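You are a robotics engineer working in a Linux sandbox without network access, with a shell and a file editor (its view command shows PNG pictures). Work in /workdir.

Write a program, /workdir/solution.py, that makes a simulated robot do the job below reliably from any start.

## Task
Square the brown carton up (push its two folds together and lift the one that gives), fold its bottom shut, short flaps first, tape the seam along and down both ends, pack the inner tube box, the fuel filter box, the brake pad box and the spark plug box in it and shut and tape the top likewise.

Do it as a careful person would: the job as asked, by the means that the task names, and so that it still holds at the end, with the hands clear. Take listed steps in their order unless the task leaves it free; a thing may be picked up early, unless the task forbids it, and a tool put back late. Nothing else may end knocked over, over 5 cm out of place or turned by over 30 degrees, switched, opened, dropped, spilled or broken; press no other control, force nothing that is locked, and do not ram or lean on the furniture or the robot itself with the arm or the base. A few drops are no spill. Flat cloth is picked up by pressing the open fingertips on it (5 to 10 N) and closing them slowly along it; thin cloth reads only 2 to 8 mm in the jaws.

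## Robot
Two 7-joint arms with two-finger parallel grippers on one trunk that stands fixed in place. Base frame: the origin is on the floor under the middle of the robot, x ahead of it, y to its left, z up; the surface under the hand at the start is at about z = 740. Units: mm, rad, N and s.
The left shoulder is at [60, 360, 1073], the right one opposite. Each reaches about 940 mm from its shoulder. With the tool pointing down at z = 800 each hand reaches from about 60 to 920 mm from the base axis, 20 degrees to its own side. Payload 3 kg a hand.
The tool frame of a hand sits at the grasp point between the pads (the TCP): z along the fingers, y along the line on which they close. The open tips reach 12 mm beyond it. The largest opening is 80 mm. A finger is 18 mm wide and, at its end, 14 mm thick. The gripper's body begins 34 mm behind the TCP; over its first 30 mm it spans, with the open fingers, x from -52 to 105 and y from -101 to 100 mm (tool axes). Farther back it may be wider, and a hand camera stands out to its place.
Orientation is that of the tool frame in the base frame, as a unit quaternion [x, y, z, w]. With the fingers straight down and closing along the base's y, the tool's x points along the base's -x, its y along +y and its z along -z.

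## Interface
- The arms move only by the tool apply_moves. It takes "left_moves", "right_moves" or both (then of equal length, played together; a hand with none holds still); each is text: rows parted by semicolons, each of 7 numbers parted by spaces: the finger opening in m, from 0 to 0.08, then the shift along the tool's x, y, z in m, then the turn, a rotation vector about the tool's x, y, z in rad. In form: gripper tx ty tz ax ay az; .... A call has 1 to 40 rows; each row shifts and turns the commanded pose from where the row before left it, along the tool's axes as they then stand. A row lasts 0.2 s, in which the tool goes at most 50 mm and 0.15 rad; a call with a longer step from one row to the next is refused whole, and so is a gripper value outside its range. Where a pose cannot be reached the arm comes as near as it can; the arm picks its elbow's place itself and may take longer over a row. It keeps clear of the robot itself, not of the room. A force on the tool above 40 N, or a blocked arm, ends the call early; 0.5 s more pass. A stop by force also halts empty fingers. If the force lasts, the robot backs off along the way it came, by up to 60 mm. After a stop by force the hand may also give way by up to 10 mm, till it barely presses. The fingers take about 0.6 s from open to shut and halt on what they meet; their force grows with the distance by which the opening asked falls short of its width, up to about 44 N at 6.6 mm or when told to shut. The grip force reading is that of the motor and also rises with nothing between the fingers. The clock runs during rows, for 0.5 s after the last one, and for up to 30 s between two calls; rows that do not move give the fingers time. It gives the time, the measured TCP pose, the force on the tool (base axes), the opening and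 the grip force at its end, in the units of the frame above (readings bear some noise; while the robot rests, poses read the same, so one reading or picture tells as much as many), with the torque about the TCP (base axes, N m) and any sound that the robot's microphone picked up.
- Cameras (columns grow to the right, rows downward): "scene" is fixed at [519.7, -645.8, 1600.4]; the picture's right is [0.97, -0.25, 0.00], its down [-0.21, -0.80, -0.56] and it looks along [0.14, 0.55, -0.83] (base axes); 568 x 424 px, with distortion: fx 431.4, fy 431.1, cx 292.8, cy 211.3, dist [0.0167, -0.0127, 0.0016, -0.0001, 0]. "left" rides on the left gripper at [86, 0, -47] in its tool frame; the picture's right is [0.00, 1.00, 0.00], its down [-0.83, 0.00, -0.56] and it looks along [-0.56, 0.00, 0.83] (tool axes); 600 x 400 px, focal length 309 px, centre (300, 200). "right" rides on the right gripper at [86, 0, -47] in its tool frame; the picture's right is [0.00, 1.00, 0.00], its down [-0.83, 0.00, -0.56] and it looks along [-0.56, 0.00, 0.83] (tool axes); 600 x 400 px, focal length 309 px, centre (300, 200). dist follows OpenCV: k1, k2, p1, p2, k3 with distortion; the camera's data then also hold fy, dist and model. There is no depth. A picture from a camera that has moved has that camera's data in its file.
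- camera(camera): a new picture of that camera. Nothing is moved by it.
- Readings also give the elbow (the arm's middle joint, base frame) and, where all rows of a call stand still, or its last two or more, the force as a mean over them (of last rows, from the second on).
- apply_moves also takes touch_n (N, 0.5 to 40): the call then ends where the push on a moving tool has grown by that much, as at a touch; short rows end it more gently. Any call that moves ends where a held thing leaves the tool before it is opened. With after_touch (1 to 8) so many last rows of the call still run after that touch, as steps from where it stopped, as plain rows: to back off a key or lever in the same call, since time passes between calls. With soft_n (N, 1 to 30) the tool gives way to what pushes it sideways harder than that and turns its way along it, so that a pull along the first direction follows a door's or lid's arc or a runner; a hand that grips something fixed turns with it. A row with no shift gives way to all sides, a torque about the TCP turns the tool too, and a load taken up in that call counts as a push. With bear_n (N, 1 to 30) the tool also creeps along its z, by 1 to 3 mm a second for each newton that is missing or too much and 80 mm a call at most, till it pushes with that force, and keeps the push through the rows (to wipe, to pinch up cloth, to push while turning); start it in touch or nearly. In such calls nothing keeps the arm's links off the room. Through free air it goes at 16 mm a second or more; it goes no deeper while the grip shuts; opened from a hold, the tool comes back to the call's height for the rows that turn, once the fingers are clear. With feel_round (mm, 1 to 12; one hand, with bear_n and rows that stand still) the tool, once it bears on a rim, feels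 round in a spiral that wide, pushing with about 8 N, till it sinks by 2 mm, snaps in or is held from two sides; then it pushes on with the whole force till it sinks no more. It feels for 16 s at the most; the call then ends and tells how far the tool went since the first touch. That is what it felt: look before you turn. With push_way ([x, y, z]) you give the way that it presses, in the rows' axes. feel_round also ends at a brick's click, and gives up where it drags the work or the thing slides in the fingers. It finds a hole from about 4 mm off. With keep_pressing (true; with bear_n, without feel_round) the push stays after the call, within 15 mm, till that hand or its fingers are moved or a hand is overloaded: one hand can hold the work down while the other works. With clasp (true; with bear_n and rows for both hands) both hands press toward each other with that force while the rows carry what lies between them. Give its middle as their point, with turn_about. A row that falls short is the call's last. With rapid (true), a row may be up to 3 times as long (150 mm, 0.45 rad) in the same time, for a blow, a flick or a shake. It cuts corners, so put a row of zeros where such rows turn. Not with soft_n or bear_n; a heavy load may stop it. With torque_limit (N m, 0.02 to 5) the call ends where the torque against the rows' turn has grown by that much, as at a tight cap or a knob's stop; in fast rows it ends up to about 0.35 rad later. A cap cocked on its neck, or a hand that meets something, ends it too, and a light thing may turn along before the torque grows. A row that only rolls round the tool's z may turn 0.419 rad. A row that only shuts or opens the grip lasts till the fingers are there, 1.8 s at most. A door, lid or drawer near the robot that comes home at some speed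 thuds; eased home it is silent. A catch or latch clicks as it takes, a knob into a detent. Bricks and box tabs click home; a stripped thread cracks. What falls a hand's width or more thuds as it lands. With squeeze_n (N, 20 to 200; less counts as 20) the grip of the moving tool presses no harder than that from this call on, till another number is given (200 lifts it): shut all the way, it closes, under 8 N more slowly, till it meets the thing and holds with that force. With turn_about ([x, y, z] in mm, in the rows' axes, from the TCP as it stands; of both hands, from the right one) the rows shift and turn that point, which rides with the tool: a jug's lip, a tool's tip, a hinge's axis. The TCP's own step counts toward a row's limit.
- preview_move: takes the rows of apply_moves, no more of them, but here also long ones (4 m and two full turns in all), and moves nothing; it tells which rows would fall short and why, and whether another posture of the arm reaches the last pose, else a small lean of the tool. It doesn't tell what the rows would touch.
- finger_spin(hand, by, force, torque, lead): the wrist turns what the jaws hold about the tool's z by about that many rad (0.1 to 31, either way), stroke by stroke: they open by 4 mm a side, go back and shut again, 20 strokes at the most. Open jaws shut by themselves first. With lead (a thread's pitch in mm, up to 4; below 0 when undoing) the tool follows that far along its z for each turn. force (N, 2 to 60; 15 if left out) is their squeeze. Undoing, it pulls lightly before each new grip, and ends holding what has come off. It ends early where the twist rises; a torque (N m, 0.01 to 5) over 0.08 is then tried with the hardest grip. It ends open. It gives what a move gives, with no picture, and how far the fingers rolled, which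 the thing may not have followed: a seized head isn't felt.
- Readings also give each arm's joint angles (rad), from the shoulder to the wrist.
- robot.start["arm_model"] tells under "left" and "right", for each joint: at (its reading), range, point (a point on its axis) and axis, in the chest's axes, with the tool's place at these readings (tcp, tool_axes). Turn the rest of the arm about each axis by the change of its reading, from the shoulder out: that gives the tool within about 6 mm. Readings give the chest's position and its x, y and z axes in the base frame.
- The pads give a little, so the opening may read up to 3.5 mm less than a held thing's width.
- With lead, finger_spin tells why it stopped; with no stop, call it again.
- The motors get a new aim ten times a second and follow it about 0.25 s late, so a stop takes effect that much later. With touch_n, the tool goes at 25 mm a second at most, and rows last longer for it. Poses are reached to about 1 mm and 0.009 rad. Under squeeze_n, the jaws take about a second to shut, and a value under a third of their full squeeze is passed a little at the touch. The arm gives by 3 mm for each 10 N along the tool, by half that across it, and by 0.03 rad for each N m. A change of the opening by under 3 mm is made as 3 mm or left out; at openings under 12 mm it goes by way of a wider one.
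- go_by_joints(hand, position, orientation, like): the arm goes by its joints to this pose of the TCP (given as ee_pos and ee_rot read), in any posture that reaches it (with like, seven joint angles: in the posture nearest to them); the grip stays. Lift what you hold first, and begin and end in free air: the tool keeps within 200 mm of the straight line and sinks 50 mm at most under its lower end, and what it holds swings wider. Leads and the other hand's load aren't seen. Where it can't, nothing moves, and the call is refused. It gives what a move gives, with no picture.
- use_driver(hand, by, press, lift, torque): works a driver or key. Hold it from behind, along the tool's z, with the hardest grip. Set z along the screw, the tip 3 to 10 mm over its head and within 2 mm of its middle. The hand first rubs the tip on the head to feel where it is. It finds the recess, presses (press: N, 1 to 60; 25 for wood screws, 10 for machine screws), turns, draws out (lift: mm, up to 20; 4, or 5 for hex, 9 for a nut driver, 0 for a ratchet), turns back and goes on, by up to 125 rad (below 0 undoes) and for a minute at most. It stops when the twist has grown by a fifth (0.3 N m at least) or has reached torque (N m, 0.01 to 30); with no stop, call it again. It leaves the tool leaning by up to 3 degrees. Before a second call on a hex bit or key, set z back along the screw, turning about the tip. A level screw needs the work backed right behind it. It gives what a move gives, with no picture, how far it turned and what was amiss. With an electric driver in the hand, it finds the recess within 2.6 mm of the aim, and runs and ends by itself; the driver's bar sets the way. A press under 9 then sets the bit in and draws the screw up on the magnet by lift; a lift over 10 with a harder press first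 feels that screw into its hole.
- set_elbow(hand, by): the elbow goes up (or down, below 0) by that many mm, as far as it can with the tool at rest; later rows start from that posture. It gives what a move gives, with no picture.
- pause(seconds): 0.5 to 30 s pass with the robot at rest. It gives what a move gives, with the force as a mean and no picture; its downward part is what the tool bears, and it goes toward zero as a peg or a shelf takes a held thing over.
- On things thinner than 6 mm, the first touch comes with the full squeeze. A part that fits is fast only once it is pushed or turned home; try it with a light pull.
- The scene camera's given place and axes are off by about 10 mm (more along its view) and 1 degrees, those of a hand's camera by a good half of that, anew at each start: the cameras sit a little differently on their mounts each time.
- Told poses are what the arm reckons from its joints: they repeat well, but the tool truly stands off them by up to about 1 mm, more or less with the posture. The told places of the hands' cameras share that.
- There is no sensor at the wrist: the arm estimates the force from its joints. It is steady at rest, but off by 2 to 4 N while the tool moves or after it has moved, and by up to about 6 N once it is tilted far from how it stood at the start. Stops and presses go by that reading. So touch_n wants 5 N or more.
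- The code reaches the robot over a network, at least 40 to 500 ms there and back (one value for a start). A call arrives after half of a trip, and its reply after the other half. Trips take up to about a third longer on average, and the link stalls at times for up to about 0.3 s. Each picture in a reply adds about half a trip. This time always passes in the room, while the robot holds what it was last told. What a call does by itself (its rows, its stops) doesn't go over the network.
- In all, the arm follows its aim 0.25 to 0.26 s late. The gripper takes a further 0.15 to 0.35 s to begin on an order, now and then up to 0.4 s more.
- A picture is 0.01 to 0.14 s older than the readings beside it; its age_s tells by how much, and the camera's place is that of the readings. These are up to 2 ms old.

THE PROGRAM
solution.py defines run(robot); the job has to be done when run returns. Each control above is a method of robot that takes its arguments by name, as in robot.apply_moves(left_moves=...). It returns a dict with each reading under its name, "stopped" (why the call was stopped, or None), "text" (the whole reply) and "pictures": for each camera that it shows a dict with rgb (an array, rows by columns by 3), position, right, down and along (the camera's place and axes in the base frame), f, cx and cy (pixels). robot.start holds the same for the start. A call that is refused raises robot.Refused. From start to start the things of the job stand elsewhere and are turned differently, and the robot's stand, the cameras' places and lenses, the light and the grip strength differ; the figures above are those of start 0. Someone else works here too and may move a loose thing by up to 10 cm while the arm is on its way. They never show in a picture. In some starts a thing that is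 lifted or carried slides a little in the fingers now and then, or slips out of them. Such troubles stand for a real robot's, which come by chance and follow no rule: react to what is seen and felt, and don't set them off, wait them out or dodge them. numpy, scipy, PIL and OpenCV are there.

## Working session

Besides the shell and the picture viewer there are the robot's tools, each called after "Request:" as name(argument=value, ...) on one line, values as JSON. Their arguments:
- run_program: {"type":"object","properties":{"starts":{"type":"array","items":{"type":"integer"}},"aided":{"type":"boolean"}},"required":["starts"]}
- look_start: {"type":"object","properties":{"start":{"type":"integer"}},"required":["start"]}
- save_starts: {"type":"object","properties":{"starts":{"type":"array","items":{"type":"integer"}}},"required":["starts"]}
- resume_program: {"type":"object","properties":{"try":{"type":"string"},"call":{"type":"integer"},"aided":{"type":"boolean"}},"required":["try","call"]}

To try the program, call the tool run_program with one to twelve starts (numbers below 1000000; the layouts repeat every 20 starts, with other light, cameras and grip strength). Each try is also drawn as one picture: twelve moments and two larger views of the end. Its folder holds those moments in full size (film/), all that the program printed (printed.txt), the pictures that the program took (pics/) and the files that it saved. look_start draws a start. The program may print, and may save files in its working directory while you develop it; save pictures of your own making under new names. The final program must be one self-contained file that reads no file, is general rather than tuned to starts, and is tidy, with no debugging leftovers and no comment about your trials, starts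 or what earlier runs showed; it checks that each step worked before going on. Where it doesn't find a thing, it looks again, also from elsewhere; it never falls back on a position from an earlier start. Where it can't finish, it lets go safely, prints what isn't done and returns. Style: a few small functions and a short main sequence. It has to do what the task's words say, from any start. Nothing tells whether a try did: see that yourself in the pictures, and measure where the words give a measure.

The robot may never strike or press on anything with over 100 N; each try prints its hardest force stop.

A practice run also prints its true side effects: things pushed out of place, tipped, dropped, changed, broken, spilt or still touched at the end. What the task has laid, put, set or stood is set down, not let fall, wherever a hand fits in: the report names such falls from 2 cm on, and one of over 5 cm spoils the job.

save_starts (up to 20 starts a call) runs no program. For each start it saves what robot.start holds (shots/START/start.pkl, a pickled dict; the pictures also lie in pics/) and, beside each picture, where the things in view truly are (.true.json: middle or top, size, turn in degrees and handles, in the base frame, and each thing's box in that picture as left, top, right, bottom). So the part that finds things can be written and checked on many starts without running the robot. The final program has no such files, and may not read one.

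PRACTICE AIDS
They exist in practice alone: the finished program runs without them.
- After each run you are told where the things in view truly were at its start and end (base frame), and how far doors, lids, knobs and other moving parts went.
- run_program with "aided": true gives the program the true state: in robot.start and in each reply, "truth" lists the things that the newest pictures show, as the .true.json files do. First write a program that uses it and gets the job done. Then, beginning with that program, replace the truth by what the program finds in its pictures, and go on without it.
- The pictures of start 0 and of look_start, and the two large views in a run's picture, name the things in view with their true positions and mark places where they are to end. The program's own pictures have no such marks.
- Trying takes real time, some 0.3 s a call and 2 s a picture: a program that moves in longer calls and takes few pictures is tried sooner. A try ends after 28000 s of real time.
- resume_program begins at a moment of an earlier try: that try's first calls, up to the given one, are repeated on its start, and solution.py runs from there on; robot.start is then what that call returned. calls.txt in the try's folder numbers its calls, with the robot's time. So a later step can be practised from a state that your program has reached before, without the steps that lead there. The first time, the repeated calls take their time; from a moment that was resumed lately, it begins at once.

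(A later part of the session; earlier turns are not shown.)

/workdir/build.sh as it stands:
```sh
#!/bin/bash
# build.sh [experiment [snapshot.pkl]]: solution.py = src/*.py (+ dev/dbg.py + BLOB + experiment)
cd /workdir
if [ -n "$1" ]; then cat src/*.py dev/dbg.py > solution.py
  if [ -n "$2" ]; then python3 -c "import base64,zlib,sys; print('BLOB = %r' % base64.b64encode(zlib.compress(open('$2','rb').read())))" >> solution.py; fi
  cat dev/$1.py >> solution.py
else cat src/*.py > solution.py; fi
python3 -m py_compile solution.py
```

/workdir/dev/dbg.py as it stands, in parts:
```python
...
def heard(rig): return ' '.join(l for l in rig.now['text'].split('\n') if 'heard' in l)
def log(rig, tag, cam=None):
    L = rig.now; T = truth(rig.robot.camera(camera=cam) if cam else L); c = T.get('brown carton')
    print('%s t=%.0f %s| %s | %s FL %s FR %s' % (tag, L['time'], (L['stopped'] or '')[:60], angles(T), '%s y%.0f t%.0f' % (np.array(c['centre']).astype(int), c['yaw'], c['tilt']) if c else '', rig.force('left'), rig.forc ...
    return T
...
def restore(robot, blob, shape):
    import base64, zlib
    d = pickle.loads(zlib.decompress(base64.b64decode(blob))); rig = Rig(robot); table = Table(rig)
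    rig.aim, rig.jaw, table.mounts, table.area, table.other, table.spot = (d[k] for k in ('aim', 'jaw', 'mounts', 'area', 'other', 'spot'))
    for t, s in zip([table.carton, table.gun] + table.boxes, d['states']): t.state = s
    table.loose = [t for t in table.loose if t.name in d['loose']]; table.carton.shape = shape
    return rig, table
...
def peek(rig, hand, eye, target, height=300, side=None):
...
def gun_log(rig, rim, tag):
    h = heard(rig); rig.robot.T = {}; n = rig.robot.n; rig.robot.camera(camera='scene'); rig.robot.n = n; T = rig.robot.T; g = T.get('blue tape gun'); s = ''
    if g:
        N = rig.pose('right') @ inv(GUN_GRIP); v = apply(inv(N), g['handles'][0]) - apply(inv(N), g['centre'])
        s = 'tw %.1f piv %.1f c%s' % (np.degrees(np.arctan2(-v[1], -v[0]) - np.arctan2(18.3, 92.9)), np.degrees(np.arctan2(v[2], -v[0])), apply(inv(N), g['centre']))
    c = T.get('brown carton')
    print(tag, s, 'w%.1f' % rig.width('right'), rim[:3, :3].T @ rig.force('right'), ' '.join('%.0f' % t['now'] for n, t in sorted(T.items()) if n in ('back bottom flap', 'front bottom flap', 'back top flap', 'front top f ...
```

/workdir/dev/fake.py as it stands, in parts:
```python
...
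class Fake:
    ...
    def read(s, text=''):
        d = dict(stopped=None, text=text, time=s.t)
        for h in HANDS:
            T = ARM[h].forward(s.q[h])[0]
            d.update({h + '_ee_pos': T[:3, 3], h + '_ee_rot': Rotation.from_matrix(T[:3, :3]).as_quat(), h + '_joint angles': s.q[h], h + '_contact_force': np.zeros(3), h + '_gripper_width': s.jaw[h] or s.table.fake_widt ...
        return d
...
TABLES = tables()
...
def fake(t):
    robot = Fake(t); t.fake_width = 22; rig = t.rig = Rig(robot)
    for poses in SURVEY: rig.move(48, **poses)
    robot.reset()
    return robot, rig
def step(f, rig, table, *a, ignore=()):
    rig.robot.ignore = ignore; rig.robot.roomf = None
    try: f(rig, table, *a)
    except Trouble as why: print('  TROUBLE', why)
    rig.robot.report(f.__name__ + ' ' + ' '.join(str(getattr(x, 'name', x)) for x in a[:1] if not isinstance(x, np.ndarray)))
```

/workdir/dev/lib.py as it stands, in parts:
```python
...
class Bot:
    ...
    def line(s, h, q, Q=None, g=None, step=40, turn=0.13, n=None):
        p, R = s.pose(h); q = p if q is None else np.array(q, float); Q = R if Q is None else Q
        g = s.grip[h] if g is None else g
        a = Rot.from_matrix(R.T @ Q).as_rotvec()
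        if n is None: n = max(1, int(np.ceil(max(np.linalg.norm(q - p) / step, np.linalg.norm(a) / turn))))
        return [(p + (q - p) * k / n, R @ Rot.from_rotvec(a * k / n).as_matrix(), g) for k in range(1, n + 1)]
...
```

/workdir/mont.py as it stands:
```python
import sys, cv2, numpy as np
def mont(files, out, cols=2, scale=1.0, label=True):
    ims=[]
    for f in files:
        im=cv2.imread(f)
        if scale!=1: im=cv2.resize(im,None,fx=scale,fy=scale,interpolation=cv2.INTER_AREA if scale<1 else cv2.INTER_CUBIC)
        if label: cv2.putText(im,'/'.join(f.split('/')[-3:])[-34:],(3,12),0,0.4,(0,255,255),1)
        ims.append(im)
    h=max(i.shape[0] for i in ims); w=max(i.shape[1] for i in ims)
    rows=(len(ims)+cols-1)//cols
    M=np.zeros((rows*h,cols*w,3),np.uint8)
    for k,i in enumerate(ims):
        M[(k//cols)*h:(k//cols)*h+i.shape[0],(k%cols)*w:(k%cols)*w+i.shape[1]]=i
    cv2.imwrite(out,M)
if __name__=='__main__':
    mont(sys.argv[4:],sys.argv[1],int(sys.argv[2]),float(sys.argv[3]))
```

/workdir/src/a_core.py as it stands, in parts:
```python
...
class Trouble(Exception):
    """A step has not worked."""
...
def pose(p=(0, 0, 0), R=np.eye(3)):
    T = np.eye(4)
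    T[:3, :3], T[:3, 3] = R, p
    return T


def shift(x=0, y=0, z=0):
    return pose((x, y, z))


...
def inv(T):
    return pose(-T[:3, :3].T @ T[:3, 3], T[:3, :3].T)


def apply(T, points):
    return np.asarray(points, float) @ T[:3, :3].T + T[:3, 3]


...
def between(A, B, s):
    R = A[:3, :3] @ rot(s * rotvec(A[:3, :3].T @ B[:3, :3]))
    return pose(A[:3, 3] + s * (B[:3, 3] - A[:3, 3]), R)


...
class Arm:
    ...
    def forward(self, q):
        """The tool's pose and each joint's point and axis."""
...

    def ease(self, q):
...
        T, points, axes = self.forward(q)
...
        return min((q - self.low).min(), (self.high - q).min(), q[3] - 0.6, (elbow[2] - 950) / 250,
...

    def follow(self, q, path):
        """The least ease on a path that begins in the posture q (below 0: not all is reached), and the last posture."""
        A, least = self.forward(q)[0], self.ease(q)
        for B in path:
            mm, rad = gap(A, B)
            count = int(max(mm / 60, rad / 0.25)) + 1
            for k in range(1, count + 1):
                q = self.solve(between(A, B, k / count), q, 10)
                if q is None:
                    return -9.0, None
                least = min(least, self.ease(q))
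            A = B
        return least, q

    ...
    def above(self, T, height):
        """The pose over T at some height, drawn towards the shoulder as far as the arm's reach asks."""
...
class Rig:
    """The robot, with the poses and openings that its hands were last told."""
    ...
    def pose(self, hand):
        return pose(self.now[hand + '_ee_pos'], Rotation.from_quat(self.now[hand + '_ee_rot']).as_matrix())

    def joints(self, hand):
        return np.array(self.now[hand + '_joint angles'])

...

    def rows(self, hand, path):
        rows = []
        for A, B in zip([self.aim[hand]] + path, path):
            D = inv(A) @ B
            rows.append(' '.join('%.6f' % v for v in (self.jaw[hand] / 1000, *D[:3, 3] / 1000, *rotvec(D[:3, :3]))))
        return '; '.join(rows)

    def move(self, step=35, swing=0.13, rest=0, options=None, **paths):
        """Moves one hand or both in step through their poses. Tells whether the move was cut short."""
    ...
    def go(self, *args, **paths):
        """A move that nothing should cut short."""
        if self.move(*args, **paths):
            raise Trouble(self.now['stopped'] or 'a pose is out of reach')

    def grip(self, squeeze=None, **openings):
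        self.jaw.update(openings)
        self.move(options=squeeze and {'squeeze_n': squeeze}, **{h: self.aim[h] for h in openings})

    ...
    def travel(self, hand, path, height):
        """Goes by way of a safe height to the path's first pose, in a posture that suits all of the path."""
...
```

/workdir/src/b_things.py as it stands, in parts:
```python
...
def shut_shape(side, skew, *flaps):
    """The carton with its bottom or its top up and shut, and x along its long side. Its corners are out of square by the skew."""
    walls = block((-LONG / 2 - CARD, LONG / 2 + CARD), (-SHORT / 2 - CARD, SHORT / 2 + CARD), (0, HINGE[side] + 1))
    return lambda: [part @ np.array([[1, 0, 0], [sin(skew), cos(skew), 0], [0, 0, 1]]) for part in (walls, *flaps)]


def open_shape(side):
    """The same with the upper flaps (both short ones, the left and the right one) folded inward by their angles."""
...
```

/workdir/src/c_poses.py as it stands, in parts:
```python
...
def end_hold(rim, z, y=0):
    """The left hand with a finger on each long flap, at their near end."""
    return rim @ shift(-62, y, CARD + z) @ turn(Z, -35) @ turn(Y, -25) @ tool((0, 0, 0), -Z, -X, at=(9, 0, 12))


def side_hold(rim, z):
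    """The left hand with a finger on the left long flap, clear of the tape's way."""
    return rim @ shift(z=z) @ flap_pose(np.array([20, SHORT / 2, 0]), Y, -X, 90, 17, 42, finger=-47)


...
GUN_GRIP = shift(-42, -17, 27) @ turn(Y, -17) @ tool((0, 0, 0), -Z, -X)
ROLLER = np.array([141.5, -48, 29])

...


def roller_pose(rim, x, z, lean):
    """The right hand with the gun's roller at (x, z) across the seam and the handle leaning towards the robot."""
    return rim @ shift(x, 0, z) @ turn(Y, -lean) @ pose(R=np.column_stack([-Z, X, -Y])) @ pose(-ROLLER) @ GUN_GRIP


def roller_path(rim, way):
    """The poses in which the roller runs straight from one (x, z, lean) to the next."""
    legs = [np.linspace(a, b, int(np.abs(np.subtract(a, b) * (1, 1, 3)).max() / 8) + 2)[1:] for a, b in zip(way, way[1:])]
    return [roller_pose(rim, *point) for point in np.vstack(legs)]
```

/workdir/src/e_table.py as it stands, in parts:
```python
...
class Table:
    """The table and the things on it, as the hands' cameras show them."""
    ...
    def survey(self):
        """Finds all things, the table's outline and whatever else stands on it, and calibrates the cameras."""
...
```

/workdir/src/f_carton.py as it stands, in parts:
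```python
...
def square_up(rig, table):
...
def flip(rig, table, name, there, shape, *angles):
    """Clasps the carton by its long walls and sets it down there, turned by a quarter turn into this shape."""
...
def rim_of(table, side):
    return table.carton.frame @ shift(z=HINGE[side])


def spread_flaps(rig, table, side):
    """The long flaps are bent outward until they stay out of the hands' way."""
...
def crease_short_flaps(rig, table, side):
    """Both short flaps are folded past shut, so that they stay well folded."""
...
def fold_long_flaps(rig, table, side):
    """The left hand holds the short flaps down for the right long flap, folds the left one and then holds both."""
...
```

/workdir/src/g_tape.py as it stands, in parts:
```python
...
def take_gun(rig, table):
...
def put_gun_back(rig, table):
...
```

```bash
cd /workdir; python3 - <<'E'
p='src/a_core.py'; s=open(p).read()
a=s.index('    def ease(self, q):'); b=s.index('    def follow(')
s=s[:a]+'''    def ease(self, q):
        """How far (about in rad) a posture is from joint limits, the table, the trunk and the shoulder's housing."""
        T, points, axes = self.forward(q)
        elbow, wrist, camera = points[3], points[5], apply(T, (108, 0, -25)) - points[1]
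        housing = np.linalg.norm(camera - axes[1] * np.clip(camera @ axes[1], -85, 85))
        return min((q - self.low).min(), (self.high - q).min(), q[3] - 0.6, (elbow[2] - 950) / 250,
                   (self.side * elbow[1] - 60) / 250, (wrist[2] - 850) / 100, (housing - 80) / 150)

'''+s[b:]
open(p,'w').write(s)
p='src/c_poses.py'; s=open(p).read()
s=s.replace('''ROLLER = np.array([141.5, -48, 29])
''','''ROLLER = np.array([141.5, -48, 29])

# The roller's way (x, z, lean): up the far end to the seam's middle, on and down the near end, where the blade cuts.
# It lies inside the carton, so that the roller presses.
FAR_WAY = ((135, -58, 6), (110, -58, 6), (110, -4, 6), (108, 6, 3), (100, 11, 0), (50, 11, 0))
NEAR_WAY = ((50, 11, 0), (10, 11, 0), (-90, 11, 52), (-104, 11, 52), (-116, 7, 52), (-123, 0, 52), (-125, -8, 52), (-118, -14, 52),
            (-112, -20, 52), (-112, -60, 52), (-112, -60, 38), (-128, -50, 44), (-128, 20, 52), (-60, 80, 10))
''')
open(p,'w').write(s)
E
cat >> src/g_tape.py <<'E'


def tape_seam(rig, table, side):
    """The left hand holds the flaps shut, first at the near end and then beside the seam, while the gun runs over it."""
    rim = rim_of(table, side)
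    far, near, start = roller_path(rim, FAR_WAY), roller_path(rim, NEAR_WAY), roller_pose(rim, *FAR_WAY[0])
    beside = rim @ shift(y=-110) @ inv(rim) @ start
    rig.travel('right', [beside, start] + far[::3] + near[::3], 300)
    rig.go(right=start)
    rig.go(50, right=far)
    rig.go(left=[end_hold(rim, 35), end_hold(rim, 70, 110), rim @ shift(y=50) @ inv(rim) @ side_hold(rim, 42), side_hold(rim, 12)])
    rig.go(5, left=side_hold(rim, -8))
    rig.go(50, right=near)
    rig.go(left=rim @ shift(y=60, z=90) @ inv(rim) @ rig.aim['left'])
E
cat > dev/t7.py <<'E'
exec(open('/workdir/dev/fake.py').read())
import sys
T = TABLES
for n in map(int, sys.argv[1:]):
    t = T[n]; robot, rig = fake(t); print('layout', n)
    step(square_up, rig, t); print(t.spot[:2, 3])
    step(flip, rig, t, 'stand', t.spot, open_shape('bottom'), 0, 0, 0, 0)
    step(spread_flaps, rig, t, 'bottom'); step(crease_short_flaps, rig, t, 'bottom'); step(fold_long_flaps, rig, t, 'bottom'); step(take_gun, rig, t, ignore=(t.gun,))
    step(tape_seam, rig, t, 'bottom', ignore=(t.gun,)); print(rig.joints('right'))
    step(put_gun_back, rig, t, ignore=(t.gun,))
E
time python3 dev/t7.py 18 11
```

```text
layout 18
  !! square_up                  t= 56 ease (0.42, 'l7') near (148, 'hand', 'hand', 16) room (1, 'l8') hops 0
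[ 500.   -241.19]
     flip stand                 t= 99 ease (0.51, 'l22') near (149, 'hand', 'hand', 28) room (25, 'l22') hops 3
  !! spread_flaps bottom        t=115 ease (0.62, 'r41') near (42, 'hand', 'hand', 39) room (25, 'l38') hops 0
  !! crease_short_flaps bottom  t=136 ease (0.08, 'r47') near (34, 'hand', 'hand', 48) room (25, 'l45') hops 1
  !! fold_long_flaps bottom     t=176 ease (0.47, 'l69') near (7, 'hand', 'hand', 69) room (25, 'l55') hops 1
     take_gun                   t=187 ease (0.64, 'r74') near (98, 'hand', 'fore', 74) room (25, 'r72') hops 0
  !! tape_seam bottom           t=223 ease (0.12, 'r82') near (53, 'hand', 'hand', 80) room (25, 'l80') hops 0
[-0.15 -0.26 -0.09  2.29  1.03  1.88  0.76]
     put_gun_back               t=233 ease (0.64, 'r87') near (149, 'hand', 'hand', 85) room (25, 'r85') hops 0
layout 11
  !! square_up                  t= 59 ease (0.43, 'l7') near (148, 'hand', 'hand', 16) room (2, 'l7') hops 0
[ 490.   -248.38]
     flip stand                 t=101 ease (0.26, 'l30') near (149, 'hand', 'hand', 26) room (25, 'l22') hops 2
  !! spread_flaps bottom        t=121 ease (0.55, 'l36') near (42, 'hand', 'hand', 39) room (25, 'l36') hops 1
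  !! crease_short_flaps bottom  t=142 ease (0.06, 'r47') near (34, 'hand', 'hand', 48) room (25, 'l45') hops 1
  !! fold_long_flaps bottom     t=182 ease (0.42, 'l69') near (7, 'hand', 'hand', 69) room (25, 'l55') hops 1
     take_gun                   t=192 ease (0.96, 'r74') near (115, 'wrist', 'upper', 74) room (25, 'r72') hops 0
  !! tape_seam bottom           t=228 ease (0.11, 'r82') near (53, 'hand', 'hand', 80) room (25, 'l80') hops 0
[-0.12 -0.28 -0.15  2.32  1.    1.88  0.76]
     put_gun_back               t=238 ease (0.81, 'r85') near (149, 'hand', 'hand', 85) room (25, 'r85') hops 0
real	0m19.253s
user	0m17.963s
sys	0m0.340s
```

```bash
cd /workdir; python3 - <<'E'
p='src/c_poses.py'; s=open(p).read()
a=s.index("\n# The roller's way"); b=s.index('\n\ndef roller_pose')
s=s[:a]+s[b:]
open(p,'w').write(s)
p='src/a_core.py'; s=open(p).read()
s=s.replace('''    def rows(self, hand, path):''','''    def heard(self, sound):
        return any(sound in line for line in self.now['text'].splitlines() if line.startswith('heard'))

    def rows(self, hand, path):''')
open(p,'w').write(s)
p='src/g_tape.py'; s=open(p).read()
s=s[:s.index('def tape_seam')]+'''def roll(rig, rim, *way):
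    """The roller runs along a way of (x, z, lean). Tells whether tape was heard coming off the roll."""
    rig.go(50, right=roller_path(rim, way))
    return rig.heard('rip')


def tape_seam(rig, table, side):
    """The gun runs up the far end, along the seam and down the near end, where its blade cuts. The left hand
    holds the flaps shut, first ahead of it and then beside it. On the ends it presses until the tape takes."""
    rim = rim_of(table, side)
    ways = [roller_pose(rim, *point) for point in ((135, -58, 6), (100, 11, 0), (0, 11, 0), (-125, -8, 54), (-112, -60, 54), (-125, -60, 38))]
    rig.travel('right', [rim @ shift(y=-110) @ inv(rim) @ ways[0]] + ways, 300)
    rig.go(right=ways[0])
    for x in (111, 106, 101):
        if roll(rig, rim, (135, -58, 6), (x, -58, 6), (x, -34, 6)):
            break
        roll(rig, rim, (x, -34, 6), (135, -34, 6), (135, -58, 6))
    else:
        raise Trouble('the tape does not take on the far end')
    roll(rig, rim, (x, -34, 6), (x, -4, 6), (108, 6, 3), (100, 11, 0), (50, 11, 0))
    rig.go(left=[end_hold(rim, 35), end_hold(rim, 70, 110), rim @ shift(y=50) @ inv(rim) @ side_hold(rim, 42), side_hold(rim, 12)])
    rig.go(5, left=side_hold(rim, -8))
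    roll(rig, rim, (50, 11, 0), (10, 11, 0), (-90, 10, 54))
    roll(rig, rim, (-90, 10, 54), (-104, 10, 54), (-116, 7, 54), (-123, 0, 54), (-125, -8, 54))
    for x in (-113, -108, -103):
        if roll(rig, rim, (-125, -8, 54), (x, -14, 54), (x, -36, 54)):
            break
        roll(rig, rim, (x, -36, 54), (-125, -36, 54), (-125, -8, 54))
    else:
        raise Trouble('the tape does not take on the near end')
    roll(rig, rim, (x, -36, 54), (x, -60, 54))
    roll(rig, rim, (x, -60, 54), (x, -60, 38))
    roll(rig, rim, (x, -60, 38), (-130, -55, 42), (-130, 25, 50), (-70, 80, 10))
    rig.go(left=rim @ shift(y=60, z=90) @ inv(rim) @ rig.aim['left'])
'''
open(p,'w').write(s)
E
cat >> dev/dbg.py <<'E'
_roll = roll
def roll(rig, rim, *way):
    ok = _roll(rig, rim, *way); gun_log(rig, rim, '  #%d %s' % (rig.robot.n, way[-1])); return ok
E
cat > dev/e18.py <<'E'
def run(robot):
    rig = Rig(robot); table = Table(rig)
    try:
        table.survey(); square_up(rig, table); print(table.spot[:2, 3])
        flip(rig, table, 'stand', table.spot, open_shape('bottom'), 0, 0, 0, 0)
        spread_flaps(rig, table, 'bottom'); crease_short_flaps(rig, table, 'bottom'); fold_long_flaps(rig, table, 'bottom'); take_gun(rig, table)
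        tape_seam(rig, table, 'bottom'); rim = rim_of(table, 'bottom')
        put_gun_back(rig, table)
        peek(rig, 'left', apply(rim, (-215, 130, 90)), apply(rim, (-108, 0, -30)), 330)
        peek(rig, 'left', apply(rim, (215, 130, 90)), apply(rim, (108, 0, -30)), 330)
    except Trouble as why: print('TROUBLE', why)
    log(rig, 'end', 'scene')
E
./build.sh e18; grep -n heard runs/072_start38/printed.txt | head -2
```

```text
2:   #3 t=226 heard: rip
4:   #4 t=229 heard: rip, rip
```

Request:
run_program(starts=[38,12], aided=true)

```text
start 38: the program ran to its end; ended at 221 s after 115 calls; force stops 0; side effects: pc carton back bottom is still touched; pc carton front bottom is still touched; picture: runs/074_start38/film.png
truly, at the start (base frame, mm): brown carton middle [615.0, -247.0, 742.0], turned -108.0 degrees; inner tube box middle [657.0, -48.0, 762.0], turned 0.0 degrees; brown carton inside top [568.0, -231.0, 818.0], turned -108.0 degrees; fuel filter box middle [575.0, 87.0, 760.0], turned -90.0 degrees; brake pad box middle [457.0, 29.0, 751.0], turned -13.0 degrees; spark plug box middle [536.0, -63.0, 753.0], turned -166.0 degrees; brown carton back bottom flap middle [479.0, -360.0, 751.0], turned to 0.0 degrees (shut 90.0, open 0.0); brown carton back wall middle [568.0, -389.0, 751.0], turned to 178.0 degrees (shut 90.0, open 0.0); brown carton right bottom flap middle [473.0, -390.0, 744.0], turned to -0.0 degrees (shut 90.0, open 0.0); brown carton back top flap middle [657.0, -418.0, 751.0], turned to 0.0 degrees (shut 90.0, open 0.0); brown carton front bottom flap middle [526.0, -217.0, 742.0], turned to 0.0 degrees (shut 90.0, open 0.0); brown carton left bottom flap middle [539.0, -190.0, 748.0], turned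 to 0.0 degrees (shut 90.0, open 0.0); brown carton left wall middle [624.0, -218.0, 748.0], turned to 2.0 degrees (shut 90.0, open 0.0); blue tape gun middle [602.0, -592.0, 769.0], turned -2.0 degrees; brown carton front top flap middle [704.0, -276.0, 742.0], turned to 0.0 degrees (shut 90.0, open 0.0); brown carton left top flap middle [710.0, -246.0, 748.0], turned to 0.0 degrees (shut 90.0, open 0.0)
truly, at the end (base frame, mm): brown carton middle [483.0, -166.0, 873.0], turned -153.0 degrees; inner tube box middle [657.0, -48.0, 762.0], turned 0.0 degrees; brown carton inside top [516.0, -235.0, 923.0], turned -153.0 degrees; fuel filter box middle [575.0, 87.0, 760.0], turned -90.0 degrees; brake pad box middle [457.0, 29.0, 751.0], turned -13.0 degrees; spark plug box middle [536.0, -63.0, 753.0], turned -166.0 degrees; brown carton right bottom flap middle [453.0, -268.0, 924.0], turned to 89.5 degrees (shut 90.0, open 0.0); brown carton back bottom flap middle [528.0, -272.0, 933.0], turned to 83.4 degrees (shut 90.0, open 0.0); brown carton right wall middle [419.0, -284.0, 871.0], turned to 87.4 degrees (shut 90.0, open 0.0); brown carton front bottom flap middle [499.0, -200.0, 932.0], turned to 86.4 degrees (shut 90.0, open 0.0); brown carton back wall middle [546.0, -306.0, 873.0], turned to 92.6 degrees (shut 90.0, open 0.0); brown carton left bottom flap middle [574.0, -204.0, 927.0], turned to 89.6 degrees (shut 90.0, open 0.0); brown carton right top flap middle [420.0, -283.0, 781.0], turned to 0.0 degrees (shut 90.0, open 0.0); brown carton left wall middle [610.0, -188.0, 876.0], turned to 87.4 degrees (shut 90.0, open 0.0); brown carton front top flap middle [485.0, -165.0, 780.0], turned to -0.0 degrees (shut 90.0, open 0.0); brown carton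 left top flap middle [612.0, -187.0, 786.0], turned to 0.0 degrees (shut 90.0, open 0.0)
truly, parts that move: brown carton back bottom flap turns from 90 (shut) to 0 (open) degrees: 0 at the start, -55.4 to 89.7 on the way, 83.4 at the end; brown carton back wall turns from 90 (shut) to 0 (open) degrees: 178 at the start, 53.7 to 178 on the way, 92.6 at the end; brown carton right bottom flap turns from 90 (shut) to 0 (open) degrees: -0 at the start, -0 to 90.2 on the way, 89.5 at the end; brown carton back top flap turns from 90 (shut) to 0 (open) degrees: 0 at the start, -0.3 to 2.7 on the way, 1.4 at the end; brown carton front bottom flap turns from 90 (shut) to 0 (open) degrees: 0 at the start, -55.1 to 90 on the way, 86.4 at the end; brown carton left bottom flap turns from 90 (shut) to 0 (open) degrees: 0 at the start, 0 to 90.1 on the way, 89.6 at the end; brown carton left wall turns from 90 (shut) to 0 (open) degrees: 2 at the start, 2 to 126.3 on the way, 87.4 at the end; brown carton front top flap turns from 90 (shut) to 0 (open) degrees: 0 at the start, -0.8 to 2.5 on the way, -0 at the end
  #13 t=20 see carton True 0.71 was [ 582.1 -347.3  -18.1] is [ 583.1 -348.2  -18. ] true [ 591.5 -318.  -108. ] lw=2
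  #19 t=28 see carton True 0.72 was [ 537.1 -332.3  -18.1] is [ 541.9 -334.   -17.9] true [ 550.5 -304.  -108. ] lw=2
== drag  done at call 19 t=28
  #23 t=34 see carton True 0.77 was [ 541.9 -334.   -17.9] is [ 540.8 -334.4  -17.8] true [ 550.5 -304.  -108. ] lw=2
  #35 t=65 see carton True 0.93 was [ 500.  -241.2    0. ] is [ 500.3 -246.8    1.3   23.8] true None lw=66
== square_up  done at call 35 t=65
[ 500.  -241.2]
  #53 t=109 see carton True 0.88 was [ 500.  -241.2   20. ] is [ 501.5 -244.8   22.5    2.4   -1.9   -1.9   14.3] true [ 500.  -243.5 -158. ] lw=87
== flip stand done at call 53 t=109
  #62 t=125 see carton True 0.82 was [ 501.5 -244.8   22.5] is [ 502.7 -246.2   22.4    3.1   -0.7  -54.6  -53.9] true [ 501.5 -245.  -158. ] bbf=-55 fbf=-55 lw=86
== spread_flaps bottom done at call 62 t=125
  #73 t=144 see carton True 0.87 was [ 502.7 -246.2   22.4] is [ 504.1 -245.    24.4    3.2   58.   -53.3  -55.2] true [ 503.5 -244.5 -156. ] bbf=-55 fbf=-55 lbf=58 lw=87 rbf=61
== crease_short_flaps bottom done at call 73 t=144
  #90 t=183 see carton True 0.93 was [ 504.1 -245.    24.4] is [ 511.4 -233.2   27.3] true [ 512. -236. -153.] bbf=90 btf=3 fbf=90 lbf=90 lw=87 rbf=90
== fold_long_flaps bottom done at call 90 t=183
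  #94 t=189 see tape True 0.80 was [ 601.2 -593.1   -2.2] is [ 600.7 -593.2   -2.2] true [ 602. -592.   -2.   29.    0.] 
== take_gun  done at call 98 t=196
   #100 t=200 heard: thud / stopped (right hand): the held thing left the tool; the commanded pose is now the measured one
  #103 (111, -34, 6)  w0.0 [-1.6 -3.5 -1.1] 83 86 -0 [ 5.6 72.8]  hh76
  #104 (135, -58, 6)  w0.0 [-0.4 -2.9 -0.4] 83 86 -0 [ 5.6 72.8]  
  #105 (106, -34, 6)  w0.0 [-1.4 -2.8 -0.9] 83 86 -0 [ 5.6 72.8]  hh72
  #106 (135, -58, 6)  w0.0 [-0.5 -2.3 -0.6] 83 86 -0 [ 5.6 72.8]  
  #107 (101, -34, 6)  w0.0 [-0.9 -2.1 -0.8] 83 86 -0 [ 5.6 72.8]  hh68 wh79
  #108 (135, -58, 6)  w0.0 [-1.2 -2.7 -1.3] 83 86 -0 [ 5.6 72.8]  
TROUBLE the tape does not take on the far end
end t=220 | bbf=83 fbf=86 lbf=90 lw=87 rbf=90 | [ 483 -166  873] y-153 t90 FL [3.3 2.3 8.9] FR [ 0.2 -2.9 -1.3]

start 12: the program ran to its end; ended at 218 s after 107 calls; force stops 0; side effects: none; picture: runs/074_start12/film.png
truly, at the start (base frame, mm): brown carton middle [626.0, -163.0, 742.0], turned -88.0 degrees; inner tube box middle [749.0, 35.0, 762.0], turned 157.0 degrees; brown carton inside top [577.0, -165.0, 818.0], turned -88.0 degrees; fuel filter box middle [789.0, 131.0, 760.0], turned 7.0 degrees; brake pad box middle [557.0, 145.0, 751.0], turned -106.0 degrees; spark plug box middle [561.0, 24.0, 753.0], turned 146.0 degrees; brown carton back bottom flap middle [537.0, -316.0, 751.0], turned to 0.0 degrees (shut 90.0, open 0.0); brown carton right bottom flap middle [542.0, -346.0, 744.0], turned to -0.0 degrees (shut 90.0, open 0.0); brown carton back wall middle [631.0, -313.0, 751.0], turned to 178.0 degrees (shut 90.0, open 0.0); brown carton right wall middle [632.0, -344.0, 744.0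], turned to 2.0 degrees (shut 90.0, open 0.0); brown carton front bottom flap middle [532.0, -167.0, 742.0], turned to 0.0 degrees (shut 90.0, open 0.0); brown carton back top flap middle [725.0, -310.0, 751.0], turned to 0.0 degrees (shut 90.0, open 0.0); brown carton right top flap middle [722.0, -340.0, 744.0], turned to -0.0 degrees (shut 90.0, open 0.0); brown carton left bottom flap middle [535.0, -136.0, 748.0], turned to 0.0 degrees (shut 90.0, open 0.0); brown carton left wall middle [625.0, -133.0, 748.0], turned to 2.0 degrees (shut 90.0, open 0.0); blue tape gun middle [673.0, -565.0, 769.0], turned 20.0 degrees
truly, at the end (base frame, mm): brown carton middle [520.0, -123.0, 871.0], turned -147.0 degrees; inner tube box middle [749.0, 35.0, 762.0], turned 157.0 degrees; brown carton inside top [562.0, -188.0, 921.0], turned -147.0 degrees; fuel filter box middle [789.0, 131.0, 760.0], turned 7.0 degrees; brake pad box middle [557.0, 145.0, 751.0], turned -106.0 degrees; spark plug box middle [561.0, 24.0, 753.0], turned 146.0 degrees; blue tape gun middle [618.0, -680.0, 767.0], turned 132.0 degrees; brown carton front bottom flap middle [541.0, -156.0, 927.0], turned to 90.3 degrees (shut 90.0, open 0.0); brown carton left bottom flap middle [616.0, -152.0, 923.0], turned to 90.0 degrees (shut 90.0, open 0.0); brown carton right bottom flap middle [502.0, -228.0, 923.0], turned to 90.0 degrees (shut 90.0, open 0.0); brown carton back bottom flap middle [577.0, -224.0, 927.0], turned to 90.1 degrees (shut 90.0, open 0.0); brown carton left wall middle [649.0, -133.0, 871.0], turned to 87.4 degrees (shut 90.0, open 0.0); brown carton front top flap middle [521.0, -124.0, 778.0], turned to 1.8 degrees (shut 90.0, open 0.0); brown carton right wall middle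 [469.0, -247.0, 871.0], turned to 87.4 degrees (shut 90.0, open 0.0); brown carton back wall middle [597.0, -256.0, 871.0], turned to 92.6 degrees (shut 90.0, open 0.0); brown carton left top flap middle [649.0, -133.0, 782.0], turned to 0.0 degrees (shut 90.0, open 0.0)
truly, parts that move: brown carton back bottom flap turns from 90 (shut) to 0 (open) degrees: 0 at the start, -54.4 to 90.1 on the way, 90.1 at the end; brown carton right bottom flap turns from 90 (shut) to 0 (open) degrees: -0 at the start, -0 to 90 on the way, 90 at the end; brown carton back wall turns from 90 (shut) to 0 (open) degrees: 178 at the start, 53.7 to 178 on the way, 92.6 at the end; brown carton right wall turns from 90 (shut) to 0 (open) degrees: 2 at the start, 2 to 126.3 on the way, 87.4 at the end; brown carton front bottom flap turns from 90 (shut) to 0 (open) degrees: 0 at the start, -55.9 to 90.3 on the way, 90.3 at the end; brown carton back top flap turns from 90 (shut) to 0 (open) degrees: 0 at the start, -0.5 to 2.7 on the way, 2.6 at the end; brown carton right top flap turns from 90 (shut) to 0 (open) degrees: -0 at the start, -0 to -0 on the way, 0 at the end; brown carton left bottom flap turns from 90 (shut) to 0 (open) degrees: 0 at the start, 0 to 90 on the way, 90 at the end
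call 25 t=50
[ 550.  -201.2]
  #43 t=92 see carton True 0.72 was [ 550.  -201.2   20. ] is [ 552.8 -203.    22.6    1.    -3.1  -15.4    0. ] true [ 551. -201. -158.] lw=87
== flip stand done at call 43 t=92
  #52 t=107 see carton True 0.78 was [ 552.8 -203.    22.6] is [ 551.  -203.2   23.9    6.4    1.2  -53.1  -51.3] true [ 551.5 -202.5 -157. ] bbf=-54 fbf=-56 lw=85
== spread_flaps bottom done at call 52 t=107
  #61 t=126 see carton True 0.82 was [ 551.  -203.2   23.9] is [ 551.6 -200.4   27.4    5.1   54.5  -53.8  -50.8] true [ 552.  -203.5 -155. ] bbf=-54 fbf=-56 lbf=60 lw=87 rbf=59
== crease_short_flaps bottom done at call 61 t=126
  #78 t=162 see carton True 0.93 was [ 551.6 -200.4   27.4] is [ 557.7 -189.2   29.9] true [ 556.5 -195.5 -151. ] bbf=90 btf=2 fbf=90 lbf=90 lw=87 rbf=90
== fold_long_flaps bottom done at call 78 t=162
  #80 t=167 see tape True 0.80 was [ 674.2 -563.3   20.7] is [ 675.3 -564.3   20.7] true [ 673. -565.   20.   29.    0.] 
== take_gun  done at call 84 t=173
   #87 t=181 heard: rip
  #87 (111, -34, 6) tw -0.4 piv -0.1 c[ 0.1  0.5 29.6] w22.0 [ 6.  -0.1 -4.5] 90 3 90 [ 0.1 71.7]  rip 
   #88 t=185 heard: rip, rip
  #88 (50, 11, 0) tw -0.8 piv 0.4 c[-0.  -0.1 28.9] w22.0 [2.9 1.2 5.7] 90 3 90 [ 0.1 71.7]  rip, rip wh76
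   #91 t=197 heard: rip, rip, rip, rip
  #91 (-90, 10, 54) tw -0.6 piv -0.3 c[-0.6 -0.2 29. ] w22.0 [3.2 1.5 4.2] 90 90 0 [ 0.2 73.9]  rip, rip, rip, rip 
   #92 t=199 heard: rip
  #92 (-125, -8, 54) tw -1.4 piv -0.2 c[-0.8 -0.4 29. ] w22.0 [ 1.7  1.  -3.2] 90 90 0 [ 0.2 73.9]  rip 
   #93 t=201 heard: rip
  #93 (-113, -36, 54) tw -1.4 piv -0.6 c[-0.  -1.  30.1] w22.0 [-5.4  0.5 -0.1] 90 90 2 [ 2.3 71.5]  rip 
  #94 (-113, -60, 54) tw -0.9 piv -0.8 c[-0.9 -0.2 30.1] w22.0 [-4.8  0.5 -0.6] 90 90 2 [ 2.3 71.5]  
   #95 t=204 heard: snap
  #95 (-113, -60, 38) tw -1.3 piv -0.7 c[ 0.  -0.4 29.3] w22.0 [-11.3  -0.2   2.5] 90 90 2 [ 2.8 72.4]  snap 
  #96 (-70, 80, 10) tw -1.5 piv -0.4 c[-0.3 -0.9 30. ] w22.0 [ 1.4  1.2 -2.6] 90 90 2 [ 2.8 72.4]  
== tape_seam bottom done at call 97 t=213
   #98 t=218 heard: thud / stopped in row 20 (right hand): the held thing left the tool; the commanded pose is now the measured one
TROUBLE stopped in row 20 (right hand): the held thing left the tool; the commanded pose is now the measured one
end t=218 stopped in row 20 (right hand): the held thing left the tool| bbf=90 fbf=90 ftf=2 lbf=90 lw=87 rbf=90 | [ 520 -123  871] y-147 t90 FL [ 0.7 -0.3 -0.2] FR [ 0.5 -0.3  0.4] heard: thud
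```

```bash
cd /workdir; sed -n 97,101p runs/074_start38/calls.txt; ls runs/074_start38/film runs/074_start12/film | tr '\n' ' '; python3 mont.py v/a.png 2 1.0 runs/074_start38/film/10* runs/074_start38/film/11* runs/074_start12/film/10* runs/074_start12/film/11*
```

```text
97 194.3 s apply_moves
98 196.2 s apply_moves
99 198.2 s apply_moves
100 200.2 s go_by_joints
101 203.3 s apply_moves
runs/074_start12/film: 00_0s.png 01_23s.png 02_48s.png 03_70s.png 04_91s.png 05_110s.png 06_140s.png 07_169s.png 08_185s.png 09_199s.png 10_204s.png 11_218s.png  runs/074_start38/film: 00_0s.png 01_23s.png 02_40s.png 03_65s.png 04_86s.png 05_108s.png 06_128s.png 07_152s.png 08_183s.png 09_210s.png 10_218s.png 11_221s.png 
```

View /workdir/runs/074_start38/film.png

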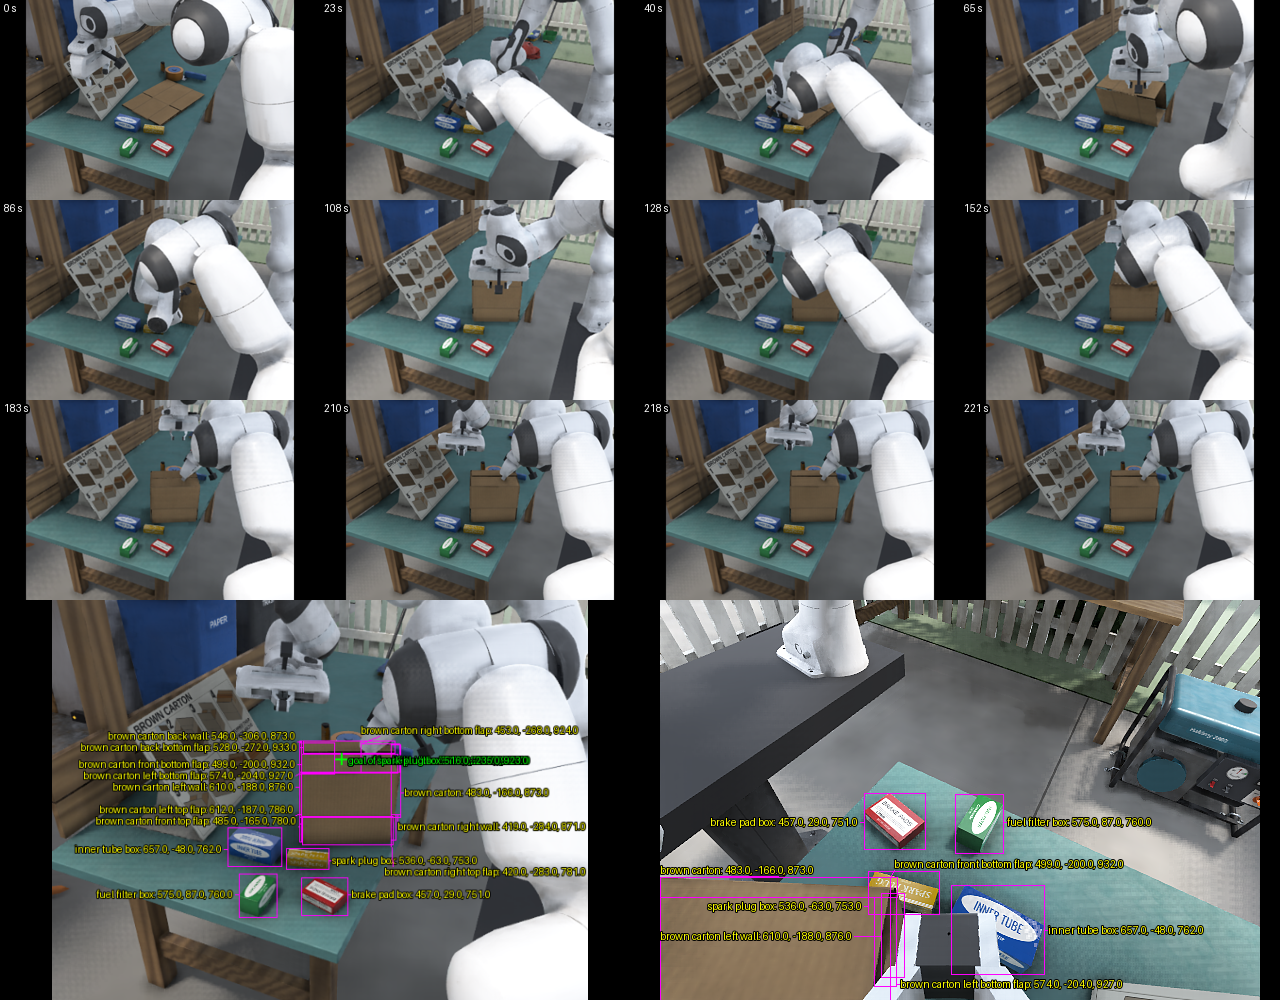

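View /workdir/runs/074_start12/film.png

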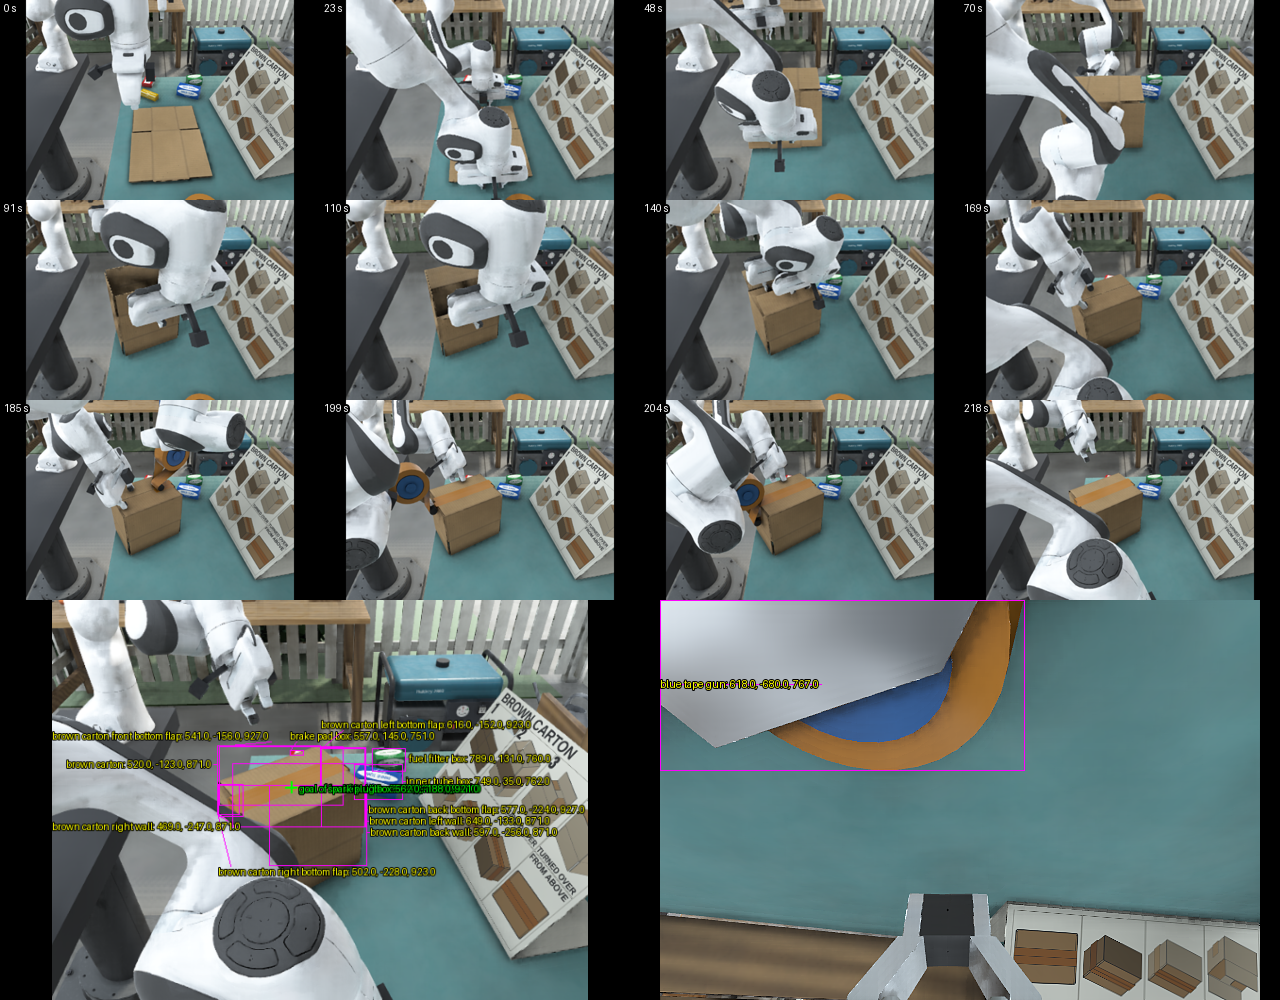

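```bash
cd /workdir; tail -22 runs/074_start12/calls.txt | tr '\n' ';'; grep -l "left the tool" runs/*/printed.txt
```

```text
86 179.2 s apply_moves;87 181.4 s apply_moves;88 181.5 s camera;89 185.1 s apply_moves;90 185.2 s camera;91 189.0 s apply_moves;92 190.6 s apply_moves;93 196.6 s apply_moves;94 196.7 s camera;95 198.9 s apply_moves;96 198.9 s camera;97 200.6 s apply_moves;98 200.7 s camera;99 202.2 s apply_moves;100 202.2 s camera;101 204.3 s apply_moves;102 204.4 s camera;103 211.2 s apply_moves;104 211.2 s camera;105 212.7 s apply_moves;106 217.5 s apply_moves;107 217.6 s camera;runs/050_start12/printed.txt
runs/074_start12/printed.txt
runs/074_start38/printed.txt
```

```bash
cd /workdir; ls runs/074_start12/*.pkl; grep -B3 -A2 "left the tool" runs/050_start12/printed.txt | cut -c1-220; cat > dev/e19.py <<'E'
def run(robot):
    rig, table = restore(robot, BLOB, shut_shape('bottom', 3))
    rim = rim_of(table, 'bottom'); grip = table.gun.frame @ GUN_GRIP; A = rig.pose('right'); B = rig.arm['right'].above(shift(z=90) @ grip, 300); rig.aim['right'] = A
    for k in range(1, 9):
        rig.move(20, 0.06, right=between(A, B, k / 8)); gun_log(rig, rim, '%d t=%.1f %s' % (k, rig.now['time'], rig.pose('right')[:3, 3]))
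    for z in (150, 90, 30):
        rig.move(20, right=shift(z=z) @ grip); gun_log(rig, rim, 'z%d' % z)
    rig.move(6, right=shift(z=1) @ grip); gun_log(rig, rim, 'down'); rig.grip(right=60); rig.move(right=shift(z=110) @ grip); log(rig, 'end', 'right')
E
./build.sh e19 runs/074_start12/snap_97.pkl
```

```text
runs/074_start12/snap_25.pkl
runs/074_start12/snap_43.pkl
runs/074_start12/snap_52.pkl
runs/074_start12/snap_61.pkl
runs/074_start12/snap_78.pkl
runs/074_start12/snap_84.pkl
runs/074_start12/snap_97.pkl
[np.float64(0.505919169131179), -9.0]
      travel left ease 0.50 best -9.00 None
27.3 16.1
over t=398 stopped in row 7 (left hand): the held thing left the tool; | bbf=90 btf=-55 fbf=90 ftf=-68 lbf=90 lw=88 rbf=90 | [ 551 -150  797] y0 t90 FL [-1.   0.3 -0.8] FR [ 0.8 -0.2  1.1] heard: thud
down 30 t=403 | bbf=90 btf=-55 fbf=90 ftf=-107 lbf=90 lw=88 rbf=90 | [ 548 -242  797] y0 t90 FL [-0.9  0.5  3.6] FR [-0.7 -0.1  0.9]
down 15 t=404 | bbf=90 btf=-55 fbf=90 ftf=-120 lbf=90 lw=88 rbf=90 | [ 549 -239  797] y0 t87 FL [ 1.2 -0.1  4.9] FR [-0.9 -0.2  0.6]
```

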